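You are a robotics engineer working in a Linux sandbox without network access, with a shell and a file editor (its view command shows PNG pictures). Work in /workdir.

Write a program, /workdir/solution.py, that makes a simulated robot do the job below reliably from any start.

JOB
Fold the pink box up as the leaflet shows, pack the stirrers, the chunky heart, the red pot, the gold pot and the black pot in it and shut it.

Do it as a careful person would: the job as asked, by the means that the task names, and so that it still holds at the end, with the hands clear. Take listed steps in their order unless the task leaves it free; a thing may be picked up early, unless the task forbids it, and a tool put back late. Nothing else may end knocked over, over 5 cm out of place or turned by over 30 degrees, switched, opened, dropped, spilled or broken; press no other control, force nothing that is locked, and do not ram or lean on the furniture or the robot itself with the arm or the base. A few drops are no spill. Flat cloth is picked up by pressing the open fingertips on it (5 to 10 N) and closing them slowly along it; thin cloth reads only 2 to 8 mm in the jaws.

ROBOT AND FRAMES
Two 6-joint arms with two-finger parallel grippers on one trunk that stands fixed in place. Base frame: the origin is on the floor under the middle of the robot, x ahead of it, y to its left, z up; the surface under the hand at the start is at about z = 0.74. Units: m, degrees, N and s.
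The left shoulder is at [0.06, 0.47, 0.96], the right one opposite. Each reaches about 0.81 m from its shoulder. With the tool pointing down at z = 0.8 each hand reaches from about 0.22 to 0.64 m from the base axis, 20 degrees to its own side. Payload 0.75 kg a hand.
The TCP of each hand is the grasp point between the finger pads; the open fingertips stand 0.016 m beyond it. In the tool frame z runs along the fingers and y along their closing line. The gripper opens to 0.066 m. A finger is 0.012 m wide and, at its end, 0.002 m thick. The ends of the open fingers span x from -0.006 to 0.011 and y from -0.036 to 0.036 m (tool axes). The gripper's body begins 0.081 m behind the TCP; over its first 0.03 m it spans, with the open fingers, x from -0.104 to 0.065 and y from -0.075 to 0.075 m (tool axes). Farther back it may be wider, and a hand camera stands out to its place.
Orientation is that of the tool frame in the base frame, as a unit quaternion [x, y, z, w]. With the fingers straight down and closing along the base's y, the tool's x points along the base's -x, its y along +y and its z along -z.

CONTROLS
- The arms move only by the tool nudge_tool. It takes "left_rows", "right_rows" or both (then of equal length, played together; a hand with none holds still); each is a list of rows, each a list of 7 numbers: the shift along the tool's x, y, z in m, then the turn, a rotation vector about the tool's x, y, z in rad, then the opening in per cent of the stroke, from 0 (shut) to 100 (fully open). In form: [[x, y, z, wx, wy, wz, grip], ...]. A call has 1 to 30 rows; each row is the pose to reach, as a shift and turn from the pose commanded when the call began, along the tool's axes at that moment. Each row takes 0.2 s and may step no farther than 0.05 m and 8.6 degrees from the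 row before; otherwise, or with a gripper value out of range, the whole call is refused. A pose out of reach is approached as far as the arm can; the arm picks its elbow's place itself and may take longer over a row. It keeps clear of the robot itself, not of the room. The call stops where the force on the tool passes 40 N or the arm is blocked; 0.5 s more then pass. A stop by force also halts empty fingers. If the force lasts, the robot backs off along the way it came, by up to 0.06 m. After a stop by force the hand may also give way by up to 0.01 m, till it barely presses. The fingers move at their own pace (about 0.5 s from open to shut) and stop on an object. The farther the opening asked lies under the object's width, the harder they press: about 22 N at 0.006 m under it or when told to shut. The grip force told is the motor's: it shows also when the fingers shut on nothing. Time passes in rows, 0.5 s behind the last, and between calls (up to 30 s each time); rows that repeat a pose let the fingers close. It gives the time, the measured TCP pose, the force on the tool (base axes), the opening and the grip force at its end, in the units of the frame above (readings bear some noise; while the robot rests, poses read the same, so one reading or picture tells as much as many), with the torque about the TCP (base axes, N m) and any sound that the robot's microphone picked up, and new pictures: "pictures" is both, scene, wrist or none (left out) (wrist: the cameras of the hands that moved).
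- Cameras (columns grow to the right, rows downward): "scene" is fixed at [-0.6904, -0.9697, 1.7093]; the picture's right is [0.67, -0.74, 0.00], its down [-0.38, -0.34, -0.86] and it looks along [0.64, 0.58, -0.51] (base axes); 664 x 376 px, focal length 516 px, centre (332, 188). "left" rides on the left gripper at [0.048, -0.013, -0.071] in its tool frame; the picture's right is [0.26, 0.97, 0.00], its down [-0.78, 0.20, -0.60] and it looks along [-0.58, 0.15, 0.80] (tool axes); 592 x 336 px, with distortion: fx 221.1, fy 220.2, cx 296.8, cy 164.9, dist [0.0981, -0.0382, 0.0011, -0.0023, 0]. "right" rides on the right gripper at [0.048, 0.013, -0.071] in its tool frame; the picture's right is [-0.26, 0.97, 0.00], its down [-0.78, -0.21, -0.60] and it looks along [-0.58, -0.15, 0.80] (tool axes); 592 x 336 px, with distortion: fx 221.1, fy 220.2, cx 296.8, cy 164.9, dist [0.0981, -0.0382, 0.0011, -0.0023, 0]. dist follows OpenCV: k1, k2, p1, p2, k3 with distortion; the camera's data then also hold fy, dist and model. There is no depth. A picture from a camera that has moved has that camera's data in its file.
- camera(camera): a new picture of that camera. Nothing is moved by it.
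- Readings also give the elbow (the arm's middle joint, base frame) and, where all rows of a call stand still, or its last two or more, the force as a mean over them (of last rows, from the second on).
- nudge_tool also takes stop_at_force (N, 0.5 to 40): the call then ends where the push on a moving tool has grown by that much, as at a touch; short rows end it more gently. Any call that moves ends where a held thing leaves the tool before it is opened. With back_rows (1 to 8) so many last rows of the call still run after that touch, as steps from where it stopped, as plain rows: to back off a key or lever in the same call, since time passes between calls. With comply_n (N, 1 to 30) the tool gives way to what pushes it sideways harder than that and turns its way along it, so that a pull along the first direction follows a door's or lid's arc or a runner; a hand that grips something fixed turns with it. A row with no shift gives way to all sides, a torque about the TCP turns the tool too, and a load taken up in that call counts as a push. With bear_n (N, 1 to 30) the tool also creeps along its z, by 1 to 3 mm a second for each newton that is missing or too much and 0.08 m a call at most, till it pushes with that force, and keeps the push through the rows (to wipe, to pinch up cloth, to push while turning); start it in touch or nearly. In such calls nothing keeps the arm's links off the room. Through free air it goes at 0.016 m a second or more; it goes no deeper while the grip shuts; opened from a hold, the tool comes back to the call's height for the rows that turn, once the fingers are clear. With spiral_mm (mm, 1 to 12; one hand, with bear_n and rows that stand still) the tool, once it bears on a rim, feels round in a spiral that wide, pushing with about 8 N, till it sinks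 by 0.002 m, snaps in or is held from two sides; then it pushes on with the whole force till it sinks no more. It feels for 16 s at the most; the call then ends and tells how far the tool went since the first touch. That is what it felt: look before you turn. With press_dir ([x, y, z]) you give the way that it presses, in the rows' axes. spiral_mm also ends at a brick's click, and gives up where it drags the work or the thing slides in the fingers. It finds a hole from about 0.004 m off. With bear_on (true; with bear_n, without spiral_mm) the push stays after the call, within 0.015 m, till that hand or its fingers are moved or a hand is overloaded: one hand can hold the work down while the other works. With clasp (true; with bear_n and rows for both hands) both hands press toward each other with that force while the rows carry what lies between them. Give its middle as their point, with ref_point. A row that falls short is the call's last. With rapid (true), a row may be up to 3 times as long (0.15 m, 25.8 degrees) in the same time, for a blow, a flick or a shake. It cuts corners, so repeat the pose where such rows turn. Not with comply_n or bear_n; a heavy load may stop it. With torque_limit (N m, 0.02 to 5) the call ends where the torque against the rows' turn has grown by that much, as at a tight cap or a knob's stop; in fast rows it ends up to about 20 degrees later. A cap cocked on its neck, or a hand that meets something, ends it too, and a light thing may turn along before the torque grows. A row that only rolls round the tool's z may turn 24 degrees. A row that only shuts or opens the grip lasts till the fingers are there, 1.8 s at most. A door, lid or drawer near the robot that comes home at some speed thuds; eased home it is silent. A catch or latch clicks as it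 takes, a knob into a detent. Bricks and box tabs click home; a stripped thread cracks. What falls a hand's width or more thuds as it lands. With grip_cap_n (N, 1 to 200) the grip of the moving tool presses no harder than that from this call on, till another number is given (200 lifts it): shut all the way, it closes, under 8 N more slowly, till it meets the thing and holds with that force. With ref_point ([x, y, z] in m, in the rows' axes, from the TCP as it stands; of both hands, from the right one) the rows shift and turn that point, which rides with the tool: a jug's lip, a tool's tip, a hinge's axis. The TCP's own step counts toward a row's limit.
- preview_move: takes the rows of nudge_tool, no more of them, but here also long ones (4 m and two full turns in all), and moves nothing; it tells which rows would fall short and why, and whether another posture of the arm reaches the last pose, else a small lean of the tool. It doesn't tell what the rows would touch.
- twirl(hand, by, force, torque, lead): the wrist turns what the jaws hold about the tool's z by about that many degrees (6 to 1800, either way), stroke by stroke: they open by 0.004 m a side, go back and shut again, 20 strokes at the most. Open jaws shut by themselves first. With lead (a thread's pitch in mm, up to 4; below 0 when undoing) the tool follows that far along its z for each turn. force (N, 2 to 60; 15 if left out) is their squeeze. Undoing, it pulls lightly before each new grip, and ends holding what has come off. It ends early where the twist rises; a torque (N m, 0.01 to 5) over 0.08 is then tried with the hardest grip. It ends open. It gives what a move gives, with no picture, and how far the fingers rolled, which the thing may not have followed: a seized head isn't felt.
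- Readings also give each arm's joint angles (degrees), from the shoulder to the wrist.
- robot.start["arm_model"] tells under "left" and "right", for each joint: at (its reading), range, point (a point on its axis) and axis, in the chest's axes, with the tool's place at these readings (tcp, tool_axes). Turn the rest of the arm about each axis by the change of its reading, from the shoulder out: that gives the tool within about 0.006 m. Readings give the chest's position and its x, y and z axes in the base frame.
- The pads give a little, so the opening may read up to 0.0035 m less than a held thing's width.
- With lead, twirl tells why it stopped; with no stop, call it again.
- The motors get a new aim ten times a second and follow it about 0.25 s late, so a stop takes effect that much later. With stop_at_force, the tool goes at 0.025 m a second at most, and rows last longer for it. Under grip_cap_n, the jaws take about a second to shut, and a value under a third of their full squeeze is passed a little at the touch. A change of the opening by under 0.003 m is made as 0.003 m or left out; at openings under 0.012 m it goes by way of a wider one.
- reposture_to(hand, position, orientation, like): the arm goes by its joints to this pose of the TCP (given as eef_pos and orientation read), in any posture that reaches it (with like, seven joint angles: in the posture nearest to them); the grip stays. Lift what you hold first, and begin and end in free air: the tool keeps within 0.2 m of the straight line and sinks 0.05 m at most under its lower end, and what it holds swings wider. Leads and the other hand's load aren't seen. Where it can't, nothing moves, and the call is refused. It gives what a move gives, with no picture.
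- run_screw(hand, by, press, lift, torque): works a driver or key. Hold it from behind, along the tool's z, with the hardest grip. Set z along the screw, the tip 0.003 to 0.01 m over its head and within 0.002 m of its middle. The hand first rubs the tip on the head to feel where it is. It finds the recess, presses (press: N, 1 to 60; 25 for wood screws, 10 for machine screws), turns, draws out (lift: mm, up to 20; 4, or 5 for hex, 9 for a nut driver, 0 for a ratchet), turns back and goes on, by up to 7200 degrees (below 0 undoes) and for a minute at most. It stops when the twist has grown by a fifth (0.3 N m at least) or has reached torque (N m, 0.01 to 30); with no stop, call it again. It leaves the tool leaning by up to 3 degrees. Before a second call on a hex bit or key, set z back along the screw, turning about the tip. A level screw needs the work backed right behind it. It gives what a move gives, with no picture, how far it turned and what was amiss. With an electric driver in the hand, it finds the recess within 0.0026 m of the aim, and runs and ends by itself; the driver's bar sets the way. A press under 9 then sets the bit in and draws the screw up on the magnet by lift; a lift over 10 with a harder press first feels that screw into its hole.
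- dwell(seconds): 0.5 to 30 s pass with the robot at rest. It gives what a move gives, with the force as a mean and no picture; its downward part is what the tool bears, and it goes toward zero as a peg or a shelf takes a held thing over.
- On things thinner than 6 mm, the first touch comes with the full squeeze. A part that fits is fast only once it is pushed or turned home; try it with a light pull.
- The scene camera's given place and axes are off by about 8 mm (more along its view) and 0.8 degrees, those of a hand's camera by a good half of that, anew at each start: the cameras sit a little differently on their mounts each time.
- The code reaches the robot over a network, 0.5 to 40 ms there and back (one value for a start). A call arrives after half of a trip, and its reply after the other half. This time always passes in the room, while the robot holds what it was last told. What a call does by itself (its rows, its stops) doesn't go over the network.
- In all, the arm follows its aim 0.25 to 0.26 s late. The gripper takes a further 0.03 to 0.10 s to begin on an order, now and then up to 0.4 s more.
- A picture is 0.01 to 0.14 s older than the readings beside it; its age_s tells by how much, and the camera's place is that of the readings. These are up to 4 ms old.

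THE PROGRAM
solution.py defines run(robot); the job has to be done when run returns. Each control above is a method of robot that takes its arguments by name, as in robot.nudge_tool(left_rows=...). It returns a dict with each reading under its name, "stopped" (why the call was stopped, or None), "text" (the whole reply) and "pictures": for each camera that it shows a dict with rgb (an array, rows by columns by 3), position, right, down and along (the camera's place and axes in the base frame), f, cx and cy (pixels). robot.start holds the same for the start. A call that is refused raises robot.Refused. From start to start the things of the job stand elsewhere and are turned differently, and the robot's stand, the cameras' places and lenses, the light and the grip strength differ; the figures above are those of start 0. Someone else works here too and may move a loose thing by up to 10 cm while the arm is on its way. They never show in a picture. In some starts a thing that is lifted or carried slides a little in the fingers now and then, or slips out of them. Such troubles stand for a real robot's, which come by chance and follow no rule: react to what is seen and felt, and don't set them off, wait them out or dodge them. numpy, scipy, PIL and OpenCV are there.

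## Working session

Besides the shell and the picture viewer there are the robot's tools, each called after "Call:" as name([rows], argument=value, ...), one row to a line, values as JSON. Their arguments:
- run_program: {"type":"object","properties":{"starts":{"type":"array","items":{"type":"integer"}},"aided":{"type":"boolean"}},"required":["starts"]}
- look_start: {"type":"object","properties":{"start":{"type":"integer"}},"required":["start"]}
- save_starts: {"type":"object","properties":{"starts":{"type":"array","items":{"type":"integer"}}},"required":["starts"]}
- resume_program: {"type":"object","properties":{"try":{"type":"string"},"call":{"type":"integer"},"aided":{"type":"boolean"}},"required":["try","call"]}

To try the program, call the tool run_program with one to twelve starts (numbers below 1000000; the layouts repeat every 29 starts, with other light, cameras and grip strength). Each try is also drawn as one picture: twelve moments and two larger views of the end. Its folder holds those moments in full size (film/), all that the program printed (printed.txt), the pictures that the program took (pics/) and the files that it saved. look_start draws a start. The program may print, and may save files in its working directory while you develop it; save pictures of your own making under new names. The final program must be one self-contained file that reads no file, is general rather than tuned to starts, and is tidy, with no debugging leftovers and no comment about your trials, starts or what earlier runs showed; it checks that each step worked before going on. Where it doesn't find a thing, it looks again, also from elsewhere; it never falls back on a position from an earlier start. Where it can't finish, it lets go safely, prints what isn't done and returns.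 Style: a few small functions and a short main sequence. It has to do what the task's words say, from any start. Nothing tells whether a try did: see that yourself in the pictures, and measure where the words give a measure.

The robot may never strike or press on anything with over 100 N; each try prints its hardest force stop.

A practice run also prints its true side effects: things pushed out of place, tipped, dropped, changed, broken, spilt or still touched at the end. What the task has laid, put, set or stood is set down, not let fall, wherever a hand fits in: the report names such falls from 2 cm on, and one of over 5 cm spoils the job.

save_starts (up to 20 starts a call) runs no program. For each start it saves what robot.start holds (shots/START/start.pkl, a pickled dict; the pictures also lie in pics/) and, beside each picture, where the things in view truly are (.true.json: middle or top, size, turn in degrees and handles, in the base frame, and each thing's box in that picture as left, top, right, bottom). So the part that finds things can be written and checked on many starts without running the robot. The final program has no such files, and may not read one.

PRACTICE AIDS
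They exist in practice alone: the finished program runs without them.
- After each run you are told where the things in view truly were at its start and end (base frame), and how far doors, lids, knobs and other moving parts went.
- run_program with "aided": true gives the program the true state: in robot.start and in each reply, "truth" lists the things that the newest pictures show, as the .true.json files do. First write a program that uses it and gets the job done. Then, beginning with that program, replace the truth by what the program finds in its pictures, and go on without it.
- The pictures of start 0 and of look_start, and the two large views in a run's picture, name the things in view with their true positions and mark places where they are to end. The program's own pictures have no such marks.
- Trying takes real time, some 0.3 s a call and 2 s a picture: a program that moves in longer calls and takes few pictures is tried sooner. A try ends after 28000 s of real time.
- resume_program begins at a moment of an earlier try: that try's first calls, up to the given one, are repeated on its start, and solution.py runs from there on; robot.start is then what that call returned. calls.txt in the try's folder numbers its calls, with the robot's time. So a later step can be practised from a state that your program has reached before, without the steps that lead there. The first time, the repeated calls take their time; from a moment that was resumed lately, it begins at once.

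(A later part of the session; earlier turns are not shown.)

View /workdir/tmp/m_contents141.png

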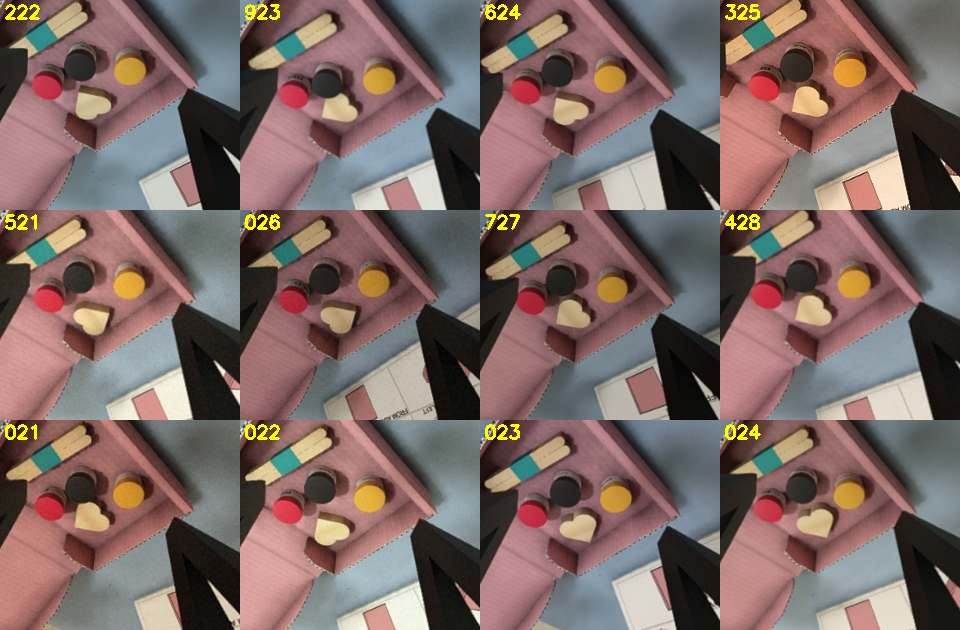

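View /workdir/tmp/m_lid141.png

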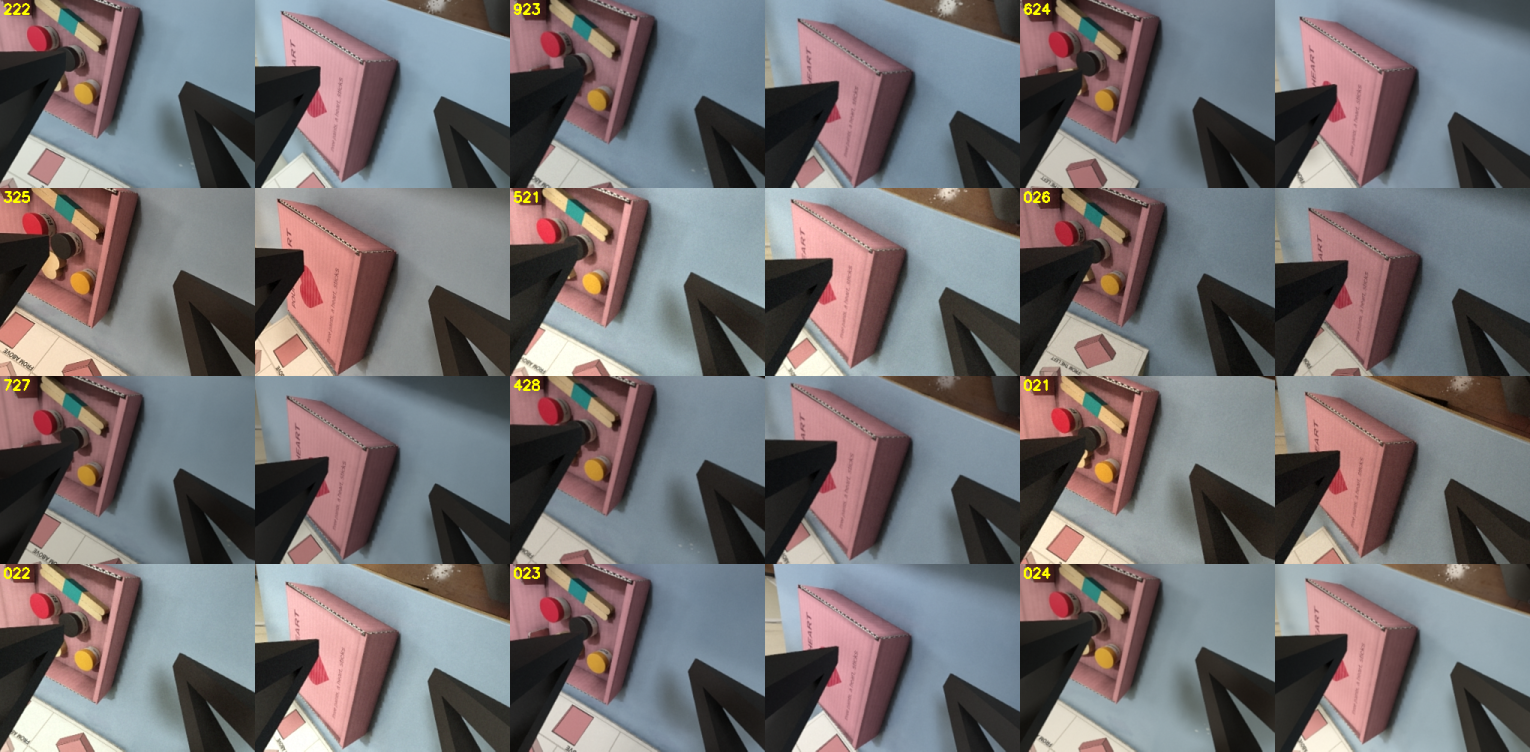

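```bash
cd /workdir && ls runs/141_start899021; head -5 runs/141_start899021/calls.txt; grep -n -i -E "force|stop" runs/141_start899021/calls.txt | head -20; echo; grep -n -i -E "force|stop" runs/141_start957023/calls.txt | head -20; wc -l runs/141_start899021/calls.txt runs/141_start957023/calls.txt
```

```text
calls.txt
film
film.png
pics
printed.txt
solution.py
1 1.2 s reposture_to
2 2.0 s reposture_to
3 5.5 s nudge_tool
4 7.6 s nudge_tool
5 7.6 s camera

  759 runs/141_start899021/calls.txt
  804 runs/141_start957023/calls.txt
 1563 total
```

```bash
cd /workdir && cmp solution.py runs/141_start899021/solution.py && echo identical; grep -n -i -E "truth|debug|trial|open\(|pickle|imwrite|start [0-9]|earlier run|TODO|print\(" solution.py; sed -n 1,60p solution.py; echo ...; tail -70 solution.py
```

```text
identical
1386:def fit_footprint(view, thing, near, span, vivid):
1407:    return best([fit_footprint(view, thing, near, span, vivid) for vivid in shades])
1768:    rig, todo = Rig(robot), list(STEPS)
1771:        while todo:
1772:            carry_out(todo[0], rig, box)
1773:            todo.pop(0)
1776:        print(f"Stopped: {trouble}. Not done:", ", ".join(step.__name__.replace("_", " ") for step in todo))
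"""Folds the pink box, packs five things in it and shuts it.

Both arms are first calibrated on the flat blank. From then on a model of the box is fitted to the hand cameras'
pictures before and after each step, and a step that has not worked is done again.

The box's frame lies on the table under the middle of its base, with X toward its right side and Y toward its lid.
"""
from contextlib import suppress
from itertools import product

import cv2
import numpy as np
from scipy import ndimage
from scipy.spatial import cKDTree
from scipy.spatial.transform import Rotation

TABLE = 0.74
X, Y, Z = np.eye(3)


class Trouble(Exception):
    """A step cannot be carried out."""


# ---------------------------------------------------------------------------------------------------------- geometry

def unit(v):
    return np.asarray(v, float) / np.linalg.norm(v)


def rotmat(v):
    return cv2.Rodrigues(np.asarray(v, float))[0]


def rotvec(R):
    return Rotation.from_matrix(R).as_rotvec()


def rx(angle):
    return rotmat(angle * X)


def ry(angle):
    return rotmat(angle * Y)


def rz(angle):
    return rotmat(angle * Z)


def pose(R=np.eye(3), p=(0, 0, 0)):
    T = np.eye(4)
    T[:3, :3], T[:3, 3] = R, p
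    return T


def inv(T):
    return pose(T[:3, :3].T, -T[:3, :3].T @ T[:3, 3])


...
    rig.swing(arm, before_box(box.place, -0.06, 0.115), gap=0)
    rig.go(arm, before_box(box.place, -0.06, 0.054), speed=0.004, push=-5 * Z)
    rig.press(arm, -10 * Z)
    rig.wait(9)
    return arm.tip(box.place)[2] < 0.0555


def stays_shut(rig, box, frame):
    """Takes the hands off the lid, the one behind it last, and tells whether it is still down."""
    left, right = rig.arms
    unpin(rig, left)
    rig.go(right, *[raised(shifted(right.aim, back * frame[:3, 1]), up) for back, up in ((0.006, 0.006), (0.02, 0.16))])
    rig.park(right)
    box.look(left, FLAP_VIEW, *lid_states((88, 94, 85), (88, 83, 92), (88, 70, 65), (88, 55, 60), (52, 53, 60)))
    rig.park(left)
    return min(box.angles["back wall"], 90) + box.angles["lid"] > 176


def shut_lid(rig, box):
    """Shuts the lid; if it springs open again, whatever lies in its way is packed anew."""
    for _ in range(3):
        states = (box.angles["back wall"], box.angles.get("lid", 0)), (55, 35), (55, 55)
        guesses = [{"back wall": back + more, "lid": lid} for more in (-7, 0, 7) for back, lid in states]
        frame = box.look(rig.right, LID_VIEW, *guesses)
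        if lid_slope(box) < 172:
            lower_lid(rig, box, frame)
            get_flap_in(rig, box, frame)
        home = press_lid(rig, box)
        if stays_shut(rig, box, frame) and home:
            return
        if lid_slope(box) < 120:
            pack_things(rig, box)
    raise Trouble("the lid does not stay all the way down")


# ----------------------------------------------------------------------------------------------------------- the job

STEPS = [raise_sides, fold_ears, raise_front, roll_inner_wall, raise_back, crease_lid, pack_things, shut_lid]


def let_go(rig):
    """Sets down what is carried, opens the fingers and takes both hands away."""
    rig.regain(rig.arms)
    for arm in rig.arms[::-1]:
        with suppress(Trouble, rig.robot.Refused):
            if arm.squeeze > 5 and arm.gap > 0.015 and arm.aim[2, 3] > TABLE + CARRY:
                rig.go(arm, raised(arm.aim, TABLE + 0.02 - arm.aim[2, 3]), speed=0.005, stop_at_force=15)
            rig.go(arm, arm.aim, arm.aim, gap=min(STROKE, arm.gap + 0.012), push=0 * Z)
            rig.park(arm)


def carry_out(step, rig, box):
    """Does a step; after trouble it begins once more with free hands."""
    try:
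        step(rig, box)
    except (Trouble, rig.robot.Refused):
        let_go(rig)
        step(rig, box)


def run(robot):
    rig, todo = Rig(robot), list(STEPS)
    try:
        box = Box(rig, calibrate(rig))
        while todo:
            carry_out(todo[0], rig, box)
            todo.pop(0)
    except Exception as trouble:
        let_go(rig)
        print(f"Stopped: {trouble}. Not done:", ", ".join(step.__name__.replace("_", " ") for step in todo))
```

```bash
cd /workdir && python3 - <<'E'
import ast
t=ast.parse(open('solution.py').read())
L=[]
for n in ast.walk(t):
    if isinstance(n,ast.FunctionDef): L.append((n.end_lineno-n.lineno+1,n.name))
L.sort(reverse=True); print(len(L),L[:15])
E
python3 -m pyflakes solution.py 2>&1 | head
```

```text
183 [(29, 'roll_over'), (27, 'slide_box'), (25, 'press_tabs'), (22, 'search'), (21, '__init__'), (20, 'sight_blank'), (20, 'seek'), (20, 'roll_inner_wall'), (19, 'tuck_flap'), (19, 'pick'), (19, 'design'), (18, 'visible_edges'), (18, '__init__'), (18, '__init__'), (17, 'look')]
python3.13: No module named pyflakes
```

Call:
run_program(starts=[74129,82830,91531,100232,108933,117634,126335,135036,143737,152438,161139,169840])

```text
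start 74129: the program ran to its end; ended at 1476 s after 760 calls; force stops 0; side effects: none; picture: runs/142_start74129/film.png
truly, at the start (base frame, m): pink box middle [0.396, -0.075, 0.741], turned 148.0 degrees; stirrers middle [0.395, 0.352, 0.748], turned -92.0 degrees; pink box inside top [0.395, -0.077, 0.743], turned 148.0 degrees; chunky heart middle [0.443, 0.194, 0.749], turned -50.0 degrees; red pot middle [0.322, 0.194, 0.755], turned 56.0 degrees; gold pot middle [0.28, 0.343, 0.755], turned 98.0 degrees; black pot middle [0.545, 0.132, 0.755], turned -78.0 degrees; pink box right side middle [0.292, -0.011, 0.741], turned to 0.0 degrees (shut 90.0, open 0.0); pink box right back ear middle [0.234, -0.107, 0.741], turned to 0.0 degrees (shut 90.0, open 0.0); pink box back wall middle [0.338, -0.171, 0.741], turned to -0.0 degrees (shut 90.0, open 0.0); pink box right front ear middle [0.351, 0.084, 0.741], turned to -0.0 degrees (shut 90.0, open 0.0); pink box right lid wing middle [0.185, -0.207, 0.741], turned to 0.0 degrees (shut 90.0, open 0.0); pink box front wall middle [0.455, 0.021, 0.741], turned to -0.0 degrees (shut 90.0, open 0.0); pink box lid middle [0.282, -0.262, 0.741], turned to 0.0 degrees (shut 90.0, open 0.0); pink box wall top middle [0.47, 0.045, 0.741], turned to -0.0 degrees (shut 90.0, open 0.0); pink box left side middle [0.5, -0.139, 0.741], turned to 0.0 degrees (shut 90.0, open 0.0)
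truly, at the end (base frame, m): pink box back wall middle [0.38, -0.152, 0.767], turned to 88.6 degrees (shut 90.0, open 0.0); pink box lid middle [0.38, -0.071, 0.789], turned to 93.7 degrees (shut 90.0, open 0.0); pink box wall top middle [0.379, 0.018, 0.793], turned to 90.1 degrees (shut 90.0, open 0.0); pink box right lid wing middle [0.288, -0.069, 0.769], turned to 92.3 degrees (shut 90.0, open 0.0); pink box right side middle [0.283, -0.066, 0.767], turned to 89.6 degrees (shut 90.0, open 0.0); pink box front wall middle [0.379, 0.022, 0.767], turned to 89.4 degrees (shut 90.0, open 0.0); pink box inner wall middle [0.379, 0.015, 0.767], turned to 89.1 degrees (shut 90.0, open 0.0); pink box left side middle [0.476, -0.065, 0.767], turned to 89.6 degrees (shut 90.0, open 0.0)
truly, parts that move: pink box right side turns from 90 (shut) to 0 (open) degrees: 0 at the start, 0 to 134.8 on the way, 89.6 at the end; pink box right back ear turns from 90 (shut) to 0 (open) degrees: 0 at the start, -1.3 to 148.6 on the way, 89.5 at the end; pink box back wall turns from 90 (shut) to 0 (open) degrees: -0 at the start, -0.2 to 90.5 on the way, 88.6 at the end; pink box right front ear turns from 90 (shut) to 0 (open) degrees: -0 at the start, -1.3 to 147.6 on the way, 89.6 at the end; pink box right lid wing turns from 90 (shut) to 0 (open) degrees: 0 at the start, 0 to 156.5 on the way, 92.3 at the end; pink box front wall turns from 90 (shut) to 0 (open) degrees: -0 at the start, -1.1 to 90.7 on the way, 89.4 at the end; pink box lid turns from 90 (shut) to 0 (open) degrees: 0 at the start, -1.1 to 93.7 on the way, 93.7 at the end; pink box wall top turns from 90 (shut) to 0 (open) degrees: -0 at the start, -0.5 to 93.6 on the way, 90.1 at the end

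start 82830: the program ran to its end; ended at 1486 s after 769 calls; force stops 0; side effects: none; picture: runs/142_start82830/film.png
truly, at the start (base frame, m): pink box middle [0.418, -0.027, 0.741], turned 179.0 degrees; stirrers middle [0.563, 0.289, 0.748], turned -175.0 degrees; pink box inside top [0.418, -0.029, 0.743], turned 179.0 degrees; chunky heart middle [0.38, 0.311, 0.749], turned -162.0 degrees; red pot middle [0.3, 0.184, 0.755], turned 52.0 degrees; gold pot middle [0.284, 0.333, 0.755], turned -79.0 degrees; black pot middle [0.385, 0.194, 0.755], turned 39.0 degrees; pink box right side middle [0.296, -0.025, 0.741], turned to 0.0 degrees (shut 90.0, open 0.0); pink box right front ear middle [0.299, 0.088, 0.741], turned to -0.0 degrees (shut 90.0, open 0.0); pink box front wall middle [0.421, 0.085, 0.741], turned to -0.0 degrees (shut 90.0, open 0.0); pink box wall top middle [0.421, 0.114, 0.741], turned to -0.0 degrees (shut 90.0, open 0.0); pink box inner wall middle [0.422, 0.142, 0.741], turned to -0.0 degrees (shut 90.0, open 0.0); pink box right back ear middle [0.294, -0.136, 0.741], turned to 0.0 degrees (shut 90.0, open 0.0); pink box back wall middle [0.416, -0.139, 0.741], turned to -0.0 degrees (shut 90.0, open 0.0); pink box left side middle [0.54, -0.03, 0.741], turned to 0.0 degrees (shut 90.0, open 0.0); pink box left front ear middle [0.543, 0.083, 0.741], turned to -0.0 degrees (shut 90.0, open 0.0)
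truly, at the end (base frame, m): pink box back wall middle [0.37, -0.156, 0.767], turned to 87.7 degrees (shut 90.0, open 0.0); pink box lid middle [0.37, -0.076, 0.789], turned to 94.6 degrees (shut 90.0, open 0.0); pink box right lid wing middle [0.28, -0.073, 0.769], turned to 94.1 degrees (shut 90.0, open 0.0); pink box wall top middle [0.37, 0.015, 0.793], turned to 89.3 degrees (shut 90.0, open 0.0); pink box right side middle [0.274, -0.069, 0.767], turned to 89.7 degrees (shut 90.0, open 0.0); pink box front wall middle [0.37, 0.018, 0.767], turned to 89.4 degrees (shut 90.0, open 0.0); pink box inner wall middle [0.37, 0.011, 0.767], turned to 89.9 degrees (shut 90.0, open 0.0); pink box left side middle [0.467, -0.068, 0.767], turned to 89.7 degrees (shut 90.0, open 0.0)
truly, parts that move: pink box right side turns from 90 (shut) to 0 (open) degrees: 0 at the start, 0 to 131.1 on the way, 89.7 at the end; pink box right front ear turns from 90 (shut) to 0 (open) degrees: -0 at the start, -0.5 to 148 on the way, 89.6 at the end; pink box front wall turns from 90 (shut) to 0 (open) degrees: -0 at the start, -1 to 90.8 on the way, 89.4 at the end; pink box wall top turns from 90 (shut) to 0 (open) degrees: -0 at the start, -0.4 to 92.7 on the way, 89.3 at the end; pink box inner wall turns from 90 (shut) to 0 (open) degrees: -0 at the start, -1.1 to 109.8 on the way, 89.9 at the end; pink box right back ear turns from 90 (shut) to 0 (open) degrees: 0 at the start, 0 to 148.7 on the way, 89.5 at the end; pink box back wall turns from 90 (shut) to 0 (open) degrees: -0 at the start, -0.7 to 90.5 on the way, 87.7 at the end; pink box left side turns from 90 (shut) to 0 (open) degrees: 0 at the start, 0 to 143.9 on the way, 89.7 at the end

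start 91531: the program ran to its end; ended at 1496 s after 783 calls; force stops 0; side effects: none; picture: runs/142_start91531/film.png
truly, at the start (base frame, m): pink box middle [0.414, -0.136, 0.741], turned 170.0 degrees; stirrers middle [0.528, 0.24, 0.748], turned -75.0 degrees; pink box inside top [0.414, -0.138, 0.743], turned 170.0 degrees; chunky heart middle [0.631, 0.252, 0.749], turned 89.0 degrees; red pot middle [0.349, 0.149, 0.755], turned 163.0 degrees; gold pot middle [0.499, 0.35, 0.755], turned 85.0 degrees; black pot middle [0.485, 0.124, 0.755], turned 43.0 degrees; pink box right side middle [0.293, -0.116, 0.741], turned to 0.0 degrees (shut 90.0, open 0.0); pink box right front ear middle [0.312, -0.005, 0.741], turned to -0.0 degrees (shut 90.0, open 0.0); pink box front wall middle [0.433, -0.026, 0.741], turned to -0.0 degrees (shut 90.0, open 0.0); pink box right back ear middle [0.275, -0.226, 0.741], turned to 0.0 degrees (shut 90.0, open 0.0); pink box wall top middle [0.438, 0.003, 0.741], turned to -0.0 degrees (shut 90.0, open 0.0); pink box back wall middle [0.395, -0.247, 0.741], turned to -0.0 degrees (shut 90.0, open 0.0); pink box inner wall middle [0.442, 0.031, 0.741], turned to -0.0 degrees (shut 90.0, open 0.0); pink box left side middle [0.534, -0.157, 0.741], turned to 0.0 degrees (shut 90.0, open 0.0); pink box left front ear middle [0.553, -0.046, 0.741], turned to -0.0 degrees (shut 90.0, open 0.0)
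truly, at the end (base frame, m): pink box back wall middle [0.379, -0.152, 0.767], turned to 87.7 degrees (shut 90.0, open 0.0); pink box wall top middle [0.378, 0.019, 0.793], turned to 87.2 degrees (shut 90.0, open 0.0); pink box lid middle [0.379, -0.072, 0.789], turned to 94.6 degrees (shut 90.0, open 0.0); pink box right lid wing middle [0.287, -0.069, 0.769], turned to 92.3 degrees (shut 90.0, open 0.0); pink box front wall middle [0.378, 0.022, 0.767], turned to 89.4 degrees (shut 90.0, open 0.0); pink box right side middle [0.282, -0.065, 0.767], turned to 89.7 degrees (shut 90.0, open 0.0); pink box inner wall middle [0.378, 0.015, 0.768], turned to 92.0 degrees (shut 90.0, open 0.0); pink box left side middle [0.475, -0.064, 0.767], turned to 89.7 degrees (shut 90.0, open 0.0)
truly, parts that move: pink box right side turns from 90 (shut) to 0 (open) degrees: 0 at the start, 0 to 129.5 on the way, 89.7 at the end; pink box right front ear turns from 90 (shut) to 0 (open) degrees: -0 at the start, -0 to 148 on the way, 89.6 at the end; pink box front wall turns from 90 (shut) to 0 (open) degrees: -0 at the start, -1.6 to 91 on the way, 89.4 at the end; pink box right back ear turns from 90 (shut) to 0 (open) degrees: 0 at the start, 0 to 146.4 on the way, 89.5 at the end; pink box wall top turns from 90 (shut) to 0 (open) degrees: -0 at the start, -0.4 to 90.6 on the way, 87.2 at the end; pink box back wall turns from 90 (shut) to 0 (open) degrees: -0 at the start, -2.2 to 90.5 on the way, 87.7 at the end; pink box inner wall turns from 90 (shut) to 0 (open) degrees: -0 at the start, -0.9 to 114.3 on the way, 92 at the end; pink box left side turns from 90 (shut) to 0 (open) degrees: 0 at the start, 0 to 134.7 on the way, 89.7 at the end

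start 100232: the program ran to its end; ended at 1610 s after 809 calls; force stops 0; side effects: none; picture: runs/142_start100232/film.png
truly, at the start (base frame, m): pink box middle [0.33, -0.06, 0.741], turned 152.0 degrees; stirrers middle [0.371, 0.363, 0.748], turned -174.0 degrees; pink box inside top [0.33, -0.062, 0.743], turned 152.0 degrees; chunky heart middle [0.565, 0.283, 0.749], turned 124.0 degrees; red pot middle [0.477, 0.354, 0.755], turned -44.0 degrees; gold pot middle [0.345, 0.183, 0.755], turned -3.0 degrees; black pot middle [0.472, 0.25, 0.755], turned 11.0 degrees; pink box front wall middle [0.383, 0.039, 0.741], turned to -0.0 degrees (shut 90.0, open 0.0); pink box wall top middle [0.396, 0.065, 0.741], turned to -0.0 degrees (shut 90.0, open 0.0); pink box inner wall middle [0.41, 0.09, 0.741], turned to -0.0 degrees (shut 90.0, open 0.0); pink box left side middle [0.438, -0.117, 0.741], turned to 0.0 degrees (shut 90.0, open 0.0); pink box right side middle [0.222, -0.003, 0.741], turned to 0.0 degrees (shut 90.0, open 0.0); pink box left front ear middle [0.491, -0.018, 0.741], turned to -0.0 degrees (shut 90.0, open 0.0); pink box right front ear middle [0.275, 0.096, 0.741], turned to -0.0 degrees (shut 90.0, open 0.0); pink box back wall middle [0.278, -0.159, 0.741], turned to -0.0 degrees (shut 90.0, open 0.0); pink box left back ear middle [0.386, -0.216, 0.741], turned to 0.0 degrees (shut 90.0, open 0.0)
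truly, at the end (base frame, m): pink box back wall middle [0.376, -0.154, 0.767], turned to 87.7 degrees (shut 90.0, open 0.0); pink box lid middle [0.375, -0.073, 0.789], turned to 94.6 degrees (shut 90.0, open 0.0); pink box wall top middle [0.375, 0.018, 0.793], turned to 89.0 degrees (shut 90.0, open 0.0); pink box right lid wing middle [0.284, -0.071, 0.769], turned to 90.6 degrees (shut 90.0, open 0.0); pink box right side middle [0.279, -0.066, 0.767], turned to 89.7 degrees (shut 90.0, open 0.0); pink box front wall middle [0.375, 0.021, 0.767], turned to 89.4 degrees (shut 90.0, open 0.0); pink box inner wall middle [0.375, 0.014, 0.768], turned to 90.2 degrees (shut 90.0, open 0.0); pink box left side middle [0.472, -0.066, 0.767], turned to 89.7 degrees (shut 90.0, open 0.0)
truly, parts that move: pink box front wall turns from 90 (shut) to 0 (open) degrees: -0 at the start, -2.2 to 90.7 on the way, 89.4 at the end; pink box wall top turns from 90 (shut) to 0 (open) degrees: -0 at the start, -0.5 to 92.7 on the way, 89 at the end; pink box inner wall turns from 90 (shut) to 0 (open) degrees: -0 at the start, -0.9 to 109.8 on the way, 90.2 at the end; pink box left side turns from 90 (shut) to 0 (open) degrees: 0 at the start, 0 to 143.5 on the way, 89.7 at the end; pink box right side turns from 90 (shut) to 0 (open) degrees: 0 at the start, 0 to 136.6 on the way, 89.7 at the end; pink box left front ear turns from 90 (shut) to 0 (open) degrees: -0 at the start, -20.4 to 146.8 on the way, 89.6 at the end; pink box right front ear turns from 90 (shut) to 0 (open) degrees: -0 at the start, -2 to 147.6 on the way, 89.6 at the end; pink box back wall turns from 90 (shut) to 0 (open) degrees: -0 at the start, -0.2 to 90.5 on the way, 87.7 at the end

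start 108933: the program ran to its end; ended at 1397 s after 725 calls; force stops 0; side effects: none; picture: runs/142_start108933/film.png
truly, at the start (base frame, m): pink box middle [0.446, -0.141, 0.741], turned 158.0 degrees; stirrers middle [0.477, 0.207, 0.748], turned 13.0 degrees; pink box inside top [0.446, -0.142, 0.743], turned 158.0 degrees; chunky heart middle [0.331, 0.122, 0.749], turned -47.0 degrees; red pot middle [0.543, 0.113, 0.755], turned 64.0 degrees; gold pot middle [0.345, 0.326, 0.755], turned 81.0 degrees; black pot middle [0.654, 0.201, 0.755], turned -97.0 degrees; pink box right side middle [0.333, -0.095, 0.741], turned to 0.0 degrees (shut 90.0, open 0.0); pink box right front ear middle [0.376, 0.009, 0.741], turned to -0.0 degrees (shut 90.0, open 0.0); pink box right back ear middle [0.291, -0.198, 0.741], turned to 0.0 degrees (shut 90.0, open 0.0); pink box front wall middle [0.489, -0.037, 0.741], turned to -0.0 degrees (shut 90.0, open 0.0); pink box back wall middle [0.404, -0.245, 0.741], turned to -0.0 degrees (shut 90.0, open 0.0); pink box wall top middle [0.5, -0.01, 0.741], turned to -0.0 degrees (shut 90.0, open 0.0); pink box inner wall middle [0.511, 0.016, 0.741], turned to -0.0 degrees (shut 90.0, open 0.0); pink box right lid wing middle [0.259, -0.304, 0.741], turned to 0.0 degrees (shut 90.0, open 0.0); pink box left side middle [0.56, -0.187, 0.741], turned to 0.0 degrees (shut 90.0, open 0.0)
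truly, at the end (base frame, m): pink box back wall middle [0.373, -0.151, 0.767], turned to 87.7 degrees (shut 90.0, open 0.0); pink box lid middle [0.372, -0.07, 0.789], turned to 94.7 degrees (shut 90.0, open 0.0); pink box wall top middle [0.371, 0.02, 0.793], turned to 89.3 degrees (shut 90.0, open 0.0); pink box right lid wing middle [0.279, -0.069, 0.769], turned to 88.0 degrees (shut 90.0, open 0.0); pink box right side middle [0.275, -0.064, 0.767], turned to 89.7 degrees (shut 90.0, open 0.0); pink box front wall middle [0.371, 0.024, 0.767], turned to 89.4 degrees (shut 90.0, open 0.0); pink box inner wall middle [0.371, 0.017, 0.768], turned to 89.9 degrees (shut 90.0, open 0.0); pink box left side middle [0.469, -0.062, 0.767], turned to 89.7 degrees (shut 90.0, open 0.0)
truly, parts that move: pink box right side turns from 90 (shut) to 0 (open) degrees: 0 at the start, 0 to 134.1 on the way, 89.7 at the end; pink box right front ear turns from 90 (shut) to 0 (open) degrees: -0 at the start, -0.5 to 148 on the way, 89.6 at the end; pink box right back ear turns from 90 (shut) to 0 (open) degrees: 0 at the start, -0.1 to 148.5 on the way, 89.5 at the end; pink box front wall turns from 90 (shut) to 0 (open) degrees: -0 at the start, -0.9 to 90.7 on the way, 89.4 at the end; pink box back wall turns from 90 (shut) to 0 (open) degrees: -0 at the start, -1.2 to 90.5 on the way, 87.7 at the end; pink box wall top turns from 90 (shut) to 0 (open) degrees: -0 at the start, -0.4 to 92.6 on the way, 89.3 at the end; pink box inner wall turns from 90 (shut) to 0 (open) degrees: -0 at the start, -1.2 to 110 on the way, 89.9 at the end; pink box right lid wing turns from 90 (shut) to 0 (open) degrees: 0 at the start, 0 to 147.9 on the way, 88 at the end

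start 117634: the program ran to its end; ended at 1414 s after 746 calls; force stops 0; side effects: none; picture: runs/142_start117634/film.png
truly, at the start (base frame, m): pink box middle [0.427, -0.152, 0.741], turned 175.0 degrees; stirrers middle [0.451, 0.107, 0.748], turned -165.0 degrees; pink box inside top [0.427, -0.153, 0.743], turned 175.0 degrees; chunky heart middle [0.325, 0.323, 0.749], turned 41.0 degrees; red pot middle [0.317, 0.232, 0.755], turned 138.0 degrees; gold pot middle [0.639, 0.244, 0.755], turned 167.0 degrees; black pot middle [0.493, 0.285, 0.755], turned 2.0 degrees; pink box right front ear middle [0.315, -0.029, 0.741], turned to -0.0 degrees (shut 90.0, open 0.0); pink box right side middle [0.305, -0.141, 0.741], turned to 0.0 degrees (shut 90.0, open 0.0); pink box wall top middle [0.439, -0.011, 0.741], turned to -0.0 degrees (shut 90.0, open 0.0); pink box front wall middle [0.437, -0.04, 0.741], turned to -0.0 degrees (shut 90.0, open 0.0); pink box inner wall middle [0.442, 0.017, 0.741], turned to -0.0 degrees (shut 90.0, open 0.0); pink box right back ear middle [0.296, -0.252, 0.741], turned to 0.0 degrees (shut 90.0, open 0.0); pink box left front ear middle [0.558, -0.05, 0.741], turned to -0.0 degrees (shut 90.0, open 0.0); pink box back wall middle [0.417, -0.263, 0.741], turned to -0.0 degrees (shut 90.0, open 0.0); pink box left side middle [0.549, -0.162, 0.741], turned to 0.0 degrees (shut 90.0, open 0.0)
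truly, at the end (base frame, m): pink box back wall middle [0.373, -0.156, 0.767], turned to 87.7 degrees (shut 90.0, open 0.0); pink box lid middle [0.374, -0.076, 0.789], turned to 94.6 degrees (shut 90.0, open 0.0); pink box wall top middle [0.374, 0.015, 0.793], turned to 89.6 degrees (shut 90.0, open 0.0); pink box right lid wing middle [0.283, -0.073, 0.769], turned to 93.1 degrees (shut 90.0, open 0.0); pink box right side middle [0.277, -0.068, 0.767], turned to 89.7 degrees (shut 90.0, open 0.0); pink box front wall middle [0.374, 0.018, 0.767], turned to 89.4 degrees (shut 90.0, open 0.0); pink box inner wall middle [0.374, 0.011, 0.767], turned to 89.6 degrees (shut 90.0, open 0.0); pink box left side middle [0.47, -0.069, 0.767], turned to 89.7 degrees (shut 90.0, open 0.0)
truly, parts that move: pink box right front ear turns from 90 (shut) to 0 (open) degrees: -0 at the start, -0.5 to 148.1 on the way, 89.6 at the end; pink box right side turns from 90 (shut) to 0 (open) degrees: 0 at the start, 0 to 130.3 on the way, 89.7 at the end; pink box wall top turns from 90 (shut) to 0 (open) degrees: -0 at the start, -0.3 to 92.9 on the way, 89.6 at the end; pink box front wall turns from 90 (shut) to 0 (open) degrees: -0 at the start, -2 to 90.8 on the way, 89.4 at the end; pink box inner wall turns from 90 (shut) to 0 (open) degrees: -0 at the start, -1.2 to 109.3 on the way, 89.6 at the end; pink box right back ear turns from 90 (shut) to 0 (open) degrees: 0 at the start, 0 to 148.1 on the way, 89.5 at the end; pink box left front ear turns from 90 (shut) to 0 (open) degrees: -0 at the start, -14.4 to 146.5 on the way, 89.6 at the end; pink box back wall turns from 90 (shut) to 0 (open) degrees: -0 at the start, -1.7 to 90.5 on the way, 87.7 at the end

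start 126335: the program ran to its end; ended at 1425 s after 727 calls; force stops 0; side effects: none; picture: runs/142_start126335/film.png
truly, at the start (base frame, m): pink box middle [0.345, -0.037, 0.741], turned 166.0 degrees; stirrers middle [0.307, 0.361, 0.748], turned 99.0 degrees; pink box inside top [0.344, -0.039, 0.743], turned 166.0 degrees; chunky heart middle [0.427, 0.291, 0.749], turned -54.0 degrees; red pot middle [0.362, 0.205, 0.755], turned 173.0 degrees; gold pot middle [0.585, 0.246, 0.755], turned 53.0 degrees; black pot middle [0.507, 0.189, 0.755], turned -34.0 degrees; pink box back wall middle [0.318, -0.146, 0.741], turned to -0.0 degrees (shut 90.0, open 0.0); pink box left side middle [0.463, -0.067, 0.741], turned to 0.0 degrees (shut 90.0, open 0.0); pink box front wall middle [0.372, 0.072, 0.741], turned to -0.0 degrees (shut 90.0, open 0.0); pink box right side middle [0.226, -0.008, 0.741], turned to 0.0 degrees (shut 90.0, open 0.0); pink box wall top middle [0.379, 0.1, 0.741], turned to -0.0 degrees (shut 90.0, open 0.0); pink box left back ear middle [0.436, -0.175, 0.741], turned to 0.0 degrees (shut 90.0, open 0.0); pink box left front ear middle [0.49, 0.042, 0.741], turned to -0.0 degrees (shut 90.0, open 0.0); pink box right front ear middle [0.254, 0.101, 0.741], turned to -0.0 degrees (shut 90.0, open 0.0); pink box inner wall middle [0.386, 0.127, 0.741], turned to -0.0 degrees (shut 90.0, open 0.0)
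truly, at the end (base frame, m): pink box back wall middle [0.372, -0.155, 0.767], turned to 87.7 degrees (shut 90.0, open 0.0); pink box wall top middle [0.372, 0.016, 0.793], turned to 88.5 degrees (shut 90.0, open 0.0); pink box lid middle [0.372, -0.075, 0.789], turned to 94.6 degrees (shut 90.0, open 0.0); pink box right lid wing middle [0.28, -0.073, 0.769], turned to 88.0 degrees (shut 90.0, open 0.0); pink box right side middle [0.276, -0.068, 0.767], turned to 89.6 degrees (shut 90.0, open 0.0); pink box front wall middle [0.372, 0.019, 0.767], turned to 89.4 degrees (shut 90.0, open 0.0); pink box inner wall middle [0.372, 0.012, 0.768], turned to 90.7 degrees (shut 90.0, open 0.0); pink box left side middle [0.469, -0.068, 0.767], turned to 89.6 degrees (shut 90.0, open 0.0)
truly, parts that move: pink box back wall turns from 90 (shut) to 0 (open) degrees: -0 at the start, -0.3 to 90.5 on the way, 87.7 at the end; pink box left side turns from 90 (shut) to 0 (open) degrees: 0 at the start, 0 to 140.1 on the way, 89.6 at the end; pink box front wall turns from 90 (shut) to 0 (open) degrees: -0 at the start, -1.5 to 91.1 on the way, 89.4 at the end; pink box right side turns from 90 (shut) to 0 (open) degrees: 0 at the start, 0 to 134.2 on the way, 89.6 at the end; pink box wall top turns from 90 (shut) to 0 (open) degrees: -0 at the start, -0.5 to 92.2 on the way, 88.5 at the end; pink box left back ear turns from 90 (shut) to 0 (open) degrees: 0 at the start, -12 to 145.7 on the way, 89.5 at the end; pink box left front ear turns from 90 (shut) to 0 (open) degrees: -0 at the start, -12 to 146.6 on the way, 89.6 at the end; pink box right front ear turns from 90 (shut) to 0 (open) degrees: -0 at the start, -0.5 to 147.6 on the way, 89.6 at the end

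start 135036: the program ran to its end; ended at 1485 s after 759 calls; force stops 0; side effects: none; picture: runs/142_start135036/film.png
truly, at the start (base frame, m): pink box middle [0.416, -0.146, 0.741], turned -162.0 degrees; stirrers middle [0.558, 0.147, 0.748], turned -102.0 degrees; pink box inside top [0.416, -0.148, 0.743], turned -162.0 degrees; chunky heart middle [0.297, 0.311, 0.749], turned 22.0 degrees; red pot middle [0.332, 0.107, 0.755], turned -100.0 degrees; gold pot middle [0.457, 0.299, 0.755], turned -162.0 degrees; black pot middle [0.416, 0.12, 0.755], turned -158.0 degrees; pink box right front ear middle [0.265, -0.077, 0.741], turned to -0.0 degrees (shut 90.0, open 0.0); pink box front wall middle [0.381, -0.039, 0.741], turned to -0.0 degrees (shut 90.0, open 0.0); pink box wall top middle [0.372, -0.012, 0.741], turned to -0.0 degrees (shut 90.0, open 0.0); pink box right side middle [0.3, -0.184, 0.741], turned to 0.0 degrees (shut 90.0, open 0.0); pink box inner wall middle [0.363, 0.015, 0.741], turned to -0.0 degrees (shut 90.0, open 0.0); pink box right back ear middle [0.334, -0.29, 0.741], turned to 0.0 degrees (shut 90.0, open 0.0); pink box left front ear middle [0.497, -0.001, 0.741], turned to -0.0 degrees (shut 90.0, open 0.0); pink box back wall middle [0.45, -0.253, 0.741], turned to -0.0 degrees (shut 90.0, open 0.0); pink box left side middle [0.532, -0.108, 0.741], turned to 0.0 degrees (shut 90.0, open 0.0)
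truly, at the end (base frame, m): pink box back wall middle [0.375, -0.156, 0.767], turned to 87.7 degrees (shut 90.0, open 0.0); pink box lid middle [0.376, -0.076, 0.789], turned to 94.6 degrees (shut 90.0, open 0.0); pink box wall top middle [0.377, 0.015, 0.793], turned to 89.9 degrees (shut 90.0, open 0.0); pink box right lid wing middle [0.284, -0.072, 0.769], turned to 90.8 degrees (shut 90.0, open 0.0); pink box right side middle [0.279, -0.067, 0.767], turned to 89.7 degrees (shut 90.0, open 0.0); pink box front wall middle [0.377, 0.018, 0.767], turned to 89.4 degrees (shut 90.0, open 0.0); pink box inner wall middle [0.377, 0.011, 0.767], turned to 89.3 degrees (shut 90.0, open 0.0); pink box left side middle [0.472, -0.07, 0.767], turned to 89.7 degrees (shut 90.0, open 0.0)
truly, parts that move: pink box right front ear turns from 90 (shut) to 0 (open) degrees: -0 at the start, -0.2 to 148.3 on the way, 89.6 at the end; pink box front wall turns from 90 (shut) to 0 (open) degrees: -0 at the start, -1.5 to 92.3 on the way, 89.4 at the end; pink box wall top turns from 90 (shut) to 0 (open) degrees: -0 at the start, -0.4 to 93.1 on the way, 89.9 at the end; pink box right side turns from 90 (shut) to 0 (open) degrees: 0 at the start, 0 to 128.5 on the way, 89.7 at the end; pink box inner wall turns from 90 (shut) to 0 (open) degrees: -0 at the start, -1.1 to 109.7 on the way, 89.3 at the end; pink box right back ear turns from 90 (shut) to 0 (open) degrees: 0 at the start, 0 to 148.3 on the way, 89.5 at the end; pink box left front ear turns from 90 (shut) to 0 (open) degrees: -0 at the start, -14.9 to 145.8 on the way, 89.6 at the end; pink box back wall turns from 90 (shut) to 0 (open) degrees: -0 at the start, -1.7 to 90.5 on the way, 87.7 at the end

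start 143737: the program ran to its end; ended at 1475 s after 773 calls; force stops 0; side effects: none; picture: runs/142_start143737/film.png
truly, at the start (base frame, m): pink box middle [0.393, -0.103, 0.741], turned -168.0 degrees; stirrers middle [0.418, 0.23, 0.748], turned 139.0 degrees; pink box inside top [0.393, -0.105, 0.743], turned -168.0 degrees; chunky heart middle [0.304, 0.297, 0.749], turned -104.0 degrees; red pot middle [0.355, 0.388, 0.755], turned -101.0 degrees; gold pot middle [0.301, 0.194, 0.755], turned 132.0 degrees; black pot middle [0.322, 0.128, 0.755], turned -91.0 degrees; pink box right front ear middle [0.25, -0.019, 0.741], turned to -0.0 degrees (shut 90.0, open 0.0); pink box front wall middle [0.369, 0.007, 0.741], turned to -0.0 degrees (shut 90.0, open 0.0); pink box wall top middle [0.363, 0.035, 0.741], turned to -0.0 degrees (shut 90.0, open 0.0); pink box inner wall middle [0.357, 0.063, 0.741], turned to -0.0 degrees (shut 90.0, open 0.0); pink box right side middle [0.274, -0.129, 0.741], turned to 0.0 degrees (shut 90.0, open 0.0); pink box left front ear middle [0.488, 0.033, 0.741], turned to -0.0 degrees (shut 90.0, open 0.0); pink box right back ear middle [0.298, -0.238, 0.741], turned to 0.0 degrees (shut 90.0, open 0.0); pink box left side middle [0.512, -0.077, 0.741], turned to 0.0 degrees (shut 90.0, open 0.0); pink box back wall middle [0.417, -0.213, 0.741], turned to -0.0 degrees (shut 90.0, open 0.0)
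truly, at the end (base frame, m): pink box back wall middle [0.374, -0.147, 0.767], turned to 87.7 degrees (shut 90.0, open 0.0); pink box lid middle [0.373, -0.066, 0.789], turned to 94.6 degrees (shut 90.0, open 0.0); pink box wall top middle [0.372, 0.024, 0.793], turned to 90.2 degrees (shut 90.0, open 0.0); pink box right lid wing middle [0.282, -0.065, 0.769], turned to 93.2 degrees (shut 90.0, open 0.0); pink box right side middle [0.276, -0.06, 0.767], turned to 89.7 degrees (shut 90.0, open 0.0); pink box front wall middle [0.372, 0.027, 0.767], turned to 89.4 degrees (shut 90.0, open 0.0); pink box inner wall middle [0.372, 0.02, 0.767], turned to 89.0 degrees (shut 90.0, open 0.0); pink box left side middle [0.469, -0.058, 0.767], turned to 89.7 degrees (shut 90.0, open 0.0)
truly, parts that move: pink box right front ear turns from 90 (shut) to 0 (open) degrees: -0 at the start, -0.3 to 147.9 on the way, 89.6 at the end; pink box front wall turns from 90 (shut) to 0 (open) degrees: -0 at the start, -1 to 90.7 on the way, 89.4 at the end; pink box wall top turns from 90 (shut) to 0 (open) degrees: -0 at the start, -0.5 to 93.9 on the way, 90.2 at the end; pink box inner wall turns from 90 (shut) to 0 (open) degrees: -0 at the start, -1.1 to 109.7 on the way, 89 at the end; pink box right side turns from 90 (shut) to 0 (open) degrees: 0 at the start, 0 to 129.2 on the way, 89.7 at the end; pink box left front ear turns from 90 (shut) to 0 (open) degrees: -0 at the start, -17.2 to 146.7 on the way, 89.6 at the end; pink box right back ear turns from 90 (shut) to 0 (open) degrees: 0 at the start, 0 to 147.9 on the way, 89.5 at the end; pink box left side turns from 90 (shut) to 0 (open) degrees: 0 at the start, 0 to 142.4 on the way, 89.7 at the end

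start 152438: the program ran to its end; ended at 1509 s after 768 calls; force stops 0; side effects: none; picture: runs/142_start152438/film.png
truly, at the start (base frame, m): pink box middle [0.429, -0.071, 0.741], turned -176.0 degrees; stirrers middle [0.536, 0.284, 0.748], turned -153.0 degrees; pink box inside top [0.43, -0.073, 0.743], turned -176.0 degrees; chunky heart middle [0.334, 0.336, 0.749], turned 42.0 degrees; red pot middle [0.452, 0.183, 0.755], turned 75.0 degrees; gold pot middle [0.299, 0.249, 0.755], turned 72.0 degrees; black pot middle [0.522, 0.186, 0.755], turned -121.0 degrees; pink box right side middle [0.308, -0.081, 0.741], turned to 0.0 degrees (shut 90.0, open 0.0); pink box right front ear middle [0.299, 0.031, 0.741], turned to -0.0 degrees (shut 90.0, open 0.0); pink box right back ear middle [0.316, -0.192, 0.741], turned to 0.0 degrees (shut 90.0, open 0.0); pink box front wall middle [0.421, 0.041, 0.741], turned to -0.0 degrees (shut 90.0, open 0.0); pink box wall top middle [0.418, 0.069, 0.741], turned to -0.0 degrees (shut 90.0, open 0.0); pink box inner wall middle [0.416, 0.098, 0.741], turned to -0.0 degrees (shut 90.0, open 0.0); pink box back wall middle [0.438, -0.183, 0.741], turned to -0.0 degrees (shut 90.0, open 0.0); pink box right lid wing middle [0.335, -0.302, 0.741], turned to 0.0 degrees (shut 90.0, open 0.0); pink box left side middle [0.551, -0.062, 0.741], turned to 0.0 degrees (shut 90.0, open 0.0)
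truly, at the end (base frame, m): pink box back wall middle [0.372, -0.15, 0.767], turned to 87.7 degrees (shut 90.0, open 0.0); pink box lid middle [0.371, -0.069, 0.789], turned to 94.6 degrees (shut 90.0, open 0.0); pink box wall top middle [0.37, 0.021, 0.793], turned to 89.5 degrees (shut 90.0, open 0.0); pink box right lid wing middle [0.28, -0.068, 0.769], turned to 93.3 degrees (shut 90.0, open 0.0); pink box right side middle [0.274, -0.064, 0.767], turned to 89.7 degrees (shut 90.0, open 0.0); pink box front wall middle [0.37, 0.025, 0.767], turned to 89.4 degrees (shut 90.0, open 0.0); pink box inner wall middle [0.37, 0.017, 0.767], turned to 89.7 degrees (shut 90.0, open 0.0); pink box lid flap middle [0.37, 0.013, 0.765], turned to 85.0 degrees (shut 90.0, open 0.0); pink box left side middle [0.468, -0.061, 0.767], turned to 89.7 degrees (shut 90.0, open 0.0)
truly, parts that move: pink box right side turns from 90 (shut) to 0 (open) degrees: 0 at the start, 0 to 122.7 on the way, 89.7 at the end; pink box right front ear turns from 90 (shut) to 0 (open) degrees: -0 at the start, -0.5 to 147.4 on the way, 89.6 at the end; pink box right back ear turns from 90 (shut) to 0 (open) degrees: 0 at the start, 0 to 148.2 on the way, 89.5 at the end; pink box front wall turns from 90 (shut) to 0 (open) degrees: -0 at the start, -2.6 to 90.7 on the way, 89.4 at the end; pink box wall top turns from 90 (shut) to 0 (open) degrees: -0 at the start, -0.3 to 93.1 on the way, 89.5 at the end; pink box inner wall turns from 90 (shut) to 0 (open) degrees: -0 at the start, -1.1 to 109.8 on the way, 89.7 at the end; pink box back wall turns from 90 (shut) to 0 (open) degrees: -0 at the start, -1.4 to 90.5 on the way, 87.7 at the end; pink box right lid wing turns from 90 (shut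) to 0 (open) degrees: 0 at the start, 0 to 156.8 on the way, 93.3 at the end

start 161139: the program ran to its end; ended at 1465 s after 755 calls; force stops 0; side effects: none; picture: runs/142_start161139/film.png
truly, at the start (base frame, m): pink box middle [0.293, -0.136, 0.741], turned 152.0 degrees; stirrers middle [0.445, 0.111, 0.748], turned 39.0 degrees; pink box inside top [0.292, -0.138, 0.743], turned 152.0 degrees; chunky heart middle [0.289, 0.336, 0.749], turned 176.0 degrees; red pot middle [0.284, 0.165, 0.755], turned 173.0 degrees; gold pot middle [0.333, 0.244, 0.755], turned 142.0 degrees; black pot middle [0.444, 0.3, 0.755], turned -108.0 degrees; pink box front wall middle [0.345, -0.037, 0.741], turned to -0.0 degrees (shut 90.0, open 0.0); pink box right front ear middle [0.238, 0.02, 0.741], turned to -0.0 degrees (shut 90.0, open 0.0); pink box wall top middle [0.359, -0.012, 0.741], turned to -0.0 degrees (shut 90.0, open 0.0); pink box inner wall middle [0.372, 0.013, 0.741], turned to -0.0 degrees (shut 90.0, open 0.0); pink box right side middle [0.185, -0.079, 0.741], turned to 0.0 degrees (shut 90.0, open 0.0); pink box left front ear middle [0.453, -0.094, 0.741], turned to -0.0 degrees (shut 90.0, open 0.0); pink box left side middle [0.401, -0.194, 0.741], turned to 0.0 degrees (shut 90.0, open 0.0); pink box back wall middle [0.24, -0.236, 0.741], turned to -0.0 degrees (shut 90.0, open 0.0); box leaflet middle [0.615, -0.062, 0.873], turned -90.0 degrees
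truly, at the end (base frame, m): pink box back wall middle [0.372, -0.152, 0.767], turned to 87.7 degrees (shut 90.0, open 0.0); pink box lid middle [0.372, -0.072, 0.789], turned to 94.6 degrees (shut 90.0, open 0.0); pink box wall top middle [0.371, 0.019, 0.793], turned to 89.5 degrees (shut 90.0, open 0.0); pink box right lid wing middle [0.279, -0.07, 0.769], turned to 88.0 degrees (shut 90.0, open 0.0); pink box right side middle [0.275, -0.065, 0.767], turned to 89.7 degrees (shut 90.0, open 0.0); pink box front wall middle [0.371, 0.022, 0.767], turned to 89.4 degrees (shut 90.0, open 0.0); pink box inner wall middle [0.371, 0.015, 0.767], turned to 89.7 degrees (shut 90.0, open 0.0); pink box left side middle [0.468, -0.064, 0.767], turned to 89.7 degrees (shut 90.0, open 0.0); box leaflet middle [0.624, -0.06, 0.873], turned -90.0 degrees
truly, parts that move: pink box front wall turns from 90 (shut) to 0 (open) degrees: -0 at the start, -1.4 to 90.8 on the way, 89.4 at the end; pink box right front ear turns from 90 (shut) to 0 (open) degrees: -0 at the start, -0.2 to 148.4 on the way, 89.6 at the end; pink box wall top turns from 90 (shut) to 0 (open) degrees: -0 at the start, -0.3 to 93.2 on the way, 89.5 at the end; pink box inner wall turns from 90 (shut) to 0 (open) degrees: -0 at the start, -1.2 to 109.7 on the way, 89.7 at the end; pink box right side turns from 90 (shut) to 0 (open) degrees: 0 at the start, 0 to 128.3 on the way, 89.7 at the end; pink box left front ear turns from 90 (shut) to 0 (open) degrees: -0 at the start, -12.9 to 146 on the way, 89.6 at the end; pink box left side turns from 90 (shut) to 0 (open) degrees: 0 at the start, 0 to 140.8 on the way, 89.7 at the end; pink box back wall turns from 90 (shut) to 0 (open) degrees: -0 at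 the start, -0.2 to 90.5 on the way, 87.7 at the end

start 169840: the program ran to its end; ended at 1473 s after 759 calls; force stops 0; side effects: none; picture: runs/142_start169840/film.png
truly, at the start (base frame, m): pink box middle [0.366, -0.132, 0.741], turned 168.0 degrees; stirrers middle [0.503, 0.084, 0.748], turned -69.0 degrees; pink box inside top [0.366, -0.134, 0.743], turned 168.0 degrees; chunky heart middle [0.359, 0.142, 0.749], turned 98.0 degrees; red pot middle [0.337, 0.29, 0.755], turned -30.0 degrees; gold pot middle [0.413, 0.312, 0.755], turned -179.0 degrees; black pot middle [0.47, 0.315, 0.755], turned 169.0 degrees; pink box front wall middle [0.39, -0.023, 0.741], turned to -0.0 degrees (shut 90.0, open 0.0); pink box wall top middle [0.396, 0.006, 0.741], turned to -0.0 degrees (shut 90.0, open 0.0); pink box right front ear middle [0.27, 0.003, 0.741], turned to -0.0 degrees (shut 90.0, open 0.0); pink box right side middle [0.247, -0.107, 0.741], turned to 0.0 degrees (shut 90.0, open 0.0); pink box inner wall middle [0.402, 0.033, 0.741], turned to -0.0 degrees (shut 90.0, open 0.0); pink box left front ear middle [0.509, -0.048, 0.741], turned to -0.0 degrees (shut 90.0, open 0.0); pink box left side middle [0.486, -0.158, 0.741], turned to 0.0 degrees (shut 90.0, open 0.0); pink box back wall middle [0.343, -0.242, 0.741], turned to -0.0 degrees (shut 90.0, open 0.0); pink box right back ear middle [0.223, -0.216, 0.741], turned to 0.0 degrees (shut 90.0, open 0.0)
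truly, at the end (base frame, m): pink box back wall middle [0.375, -0.156, 0.767], turned to 87.8 degrees (shut 90.0, open 0.0); pink box lid middle [0.375, -0.076, 0.789], turned to 94.5 degrees (shut 90.0, open 0.0); pink box wall top middle [0.376, 0.015, 0.793], turned to 88.9 degrees (shut 90.0, open 0.0); pink box right lid wing middle [0.283, -0.072, 0.769], turned to 89.8 degrees (shut 90.0, open 0.0); pink box right side middle [0.279, -0.068, 0.767], turned to 89.6 degrees (shut 90.0, open 0.0); pink box front wall middle [0.376, 0.018, 0.767], turned to 89.5 degrees (shut 90.0, open 0.0); pink box inner wall middle [0.376, 0.011, 0.768], turned to 90.5 degrees (shut 90.0, open 0.0); pink box left side middle [0.472, -0.069, 0.767], turned to 89.6 degrees (shut 90.0, open 0.0)
truly, parts that move: pink box front wall turns from 90 (shut) to 0 (open) degrees: -0 at the start, -0.8 to 90.6 on the way, 89.5 at the end; pink box wall top turns from 90 (shut) to 0 (open) degrees: -0 at the start, -0.5 to 92.2 on the way, 88.9 at the end; pink box right front ear turns from 90 (shut) to 0 (open) degrees: -0 at the start, -0.2 to 148.3 on the way, 89.6 at the end; pink box right side turns from 90 (shut) to 0 (open) degrees: 0 at the start, 0 to 132.1 on the way, 89.6 at the end; pink box inner wall turns from 90 (shut) to 0 (open) degrees: -0 at the start, -1.2 to 110.2 on the way, 90.5 at the end; pink box left front ear turns from 90 (shut) to 0 (open) degrees: -0 at the start, -26.3 to 146.5 on the way, 89.6 at the end; pink box left side turns from 90 (shut) to 0 (open) degrees: 0 at the start, 0 to 145.7 on the way, 89.6 at the end; pink box back wall turns from 90 (shut) to 0 (open) degrees: -0 at the start, -0.3 to 90.5 on the way, 87.8 at the end
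```

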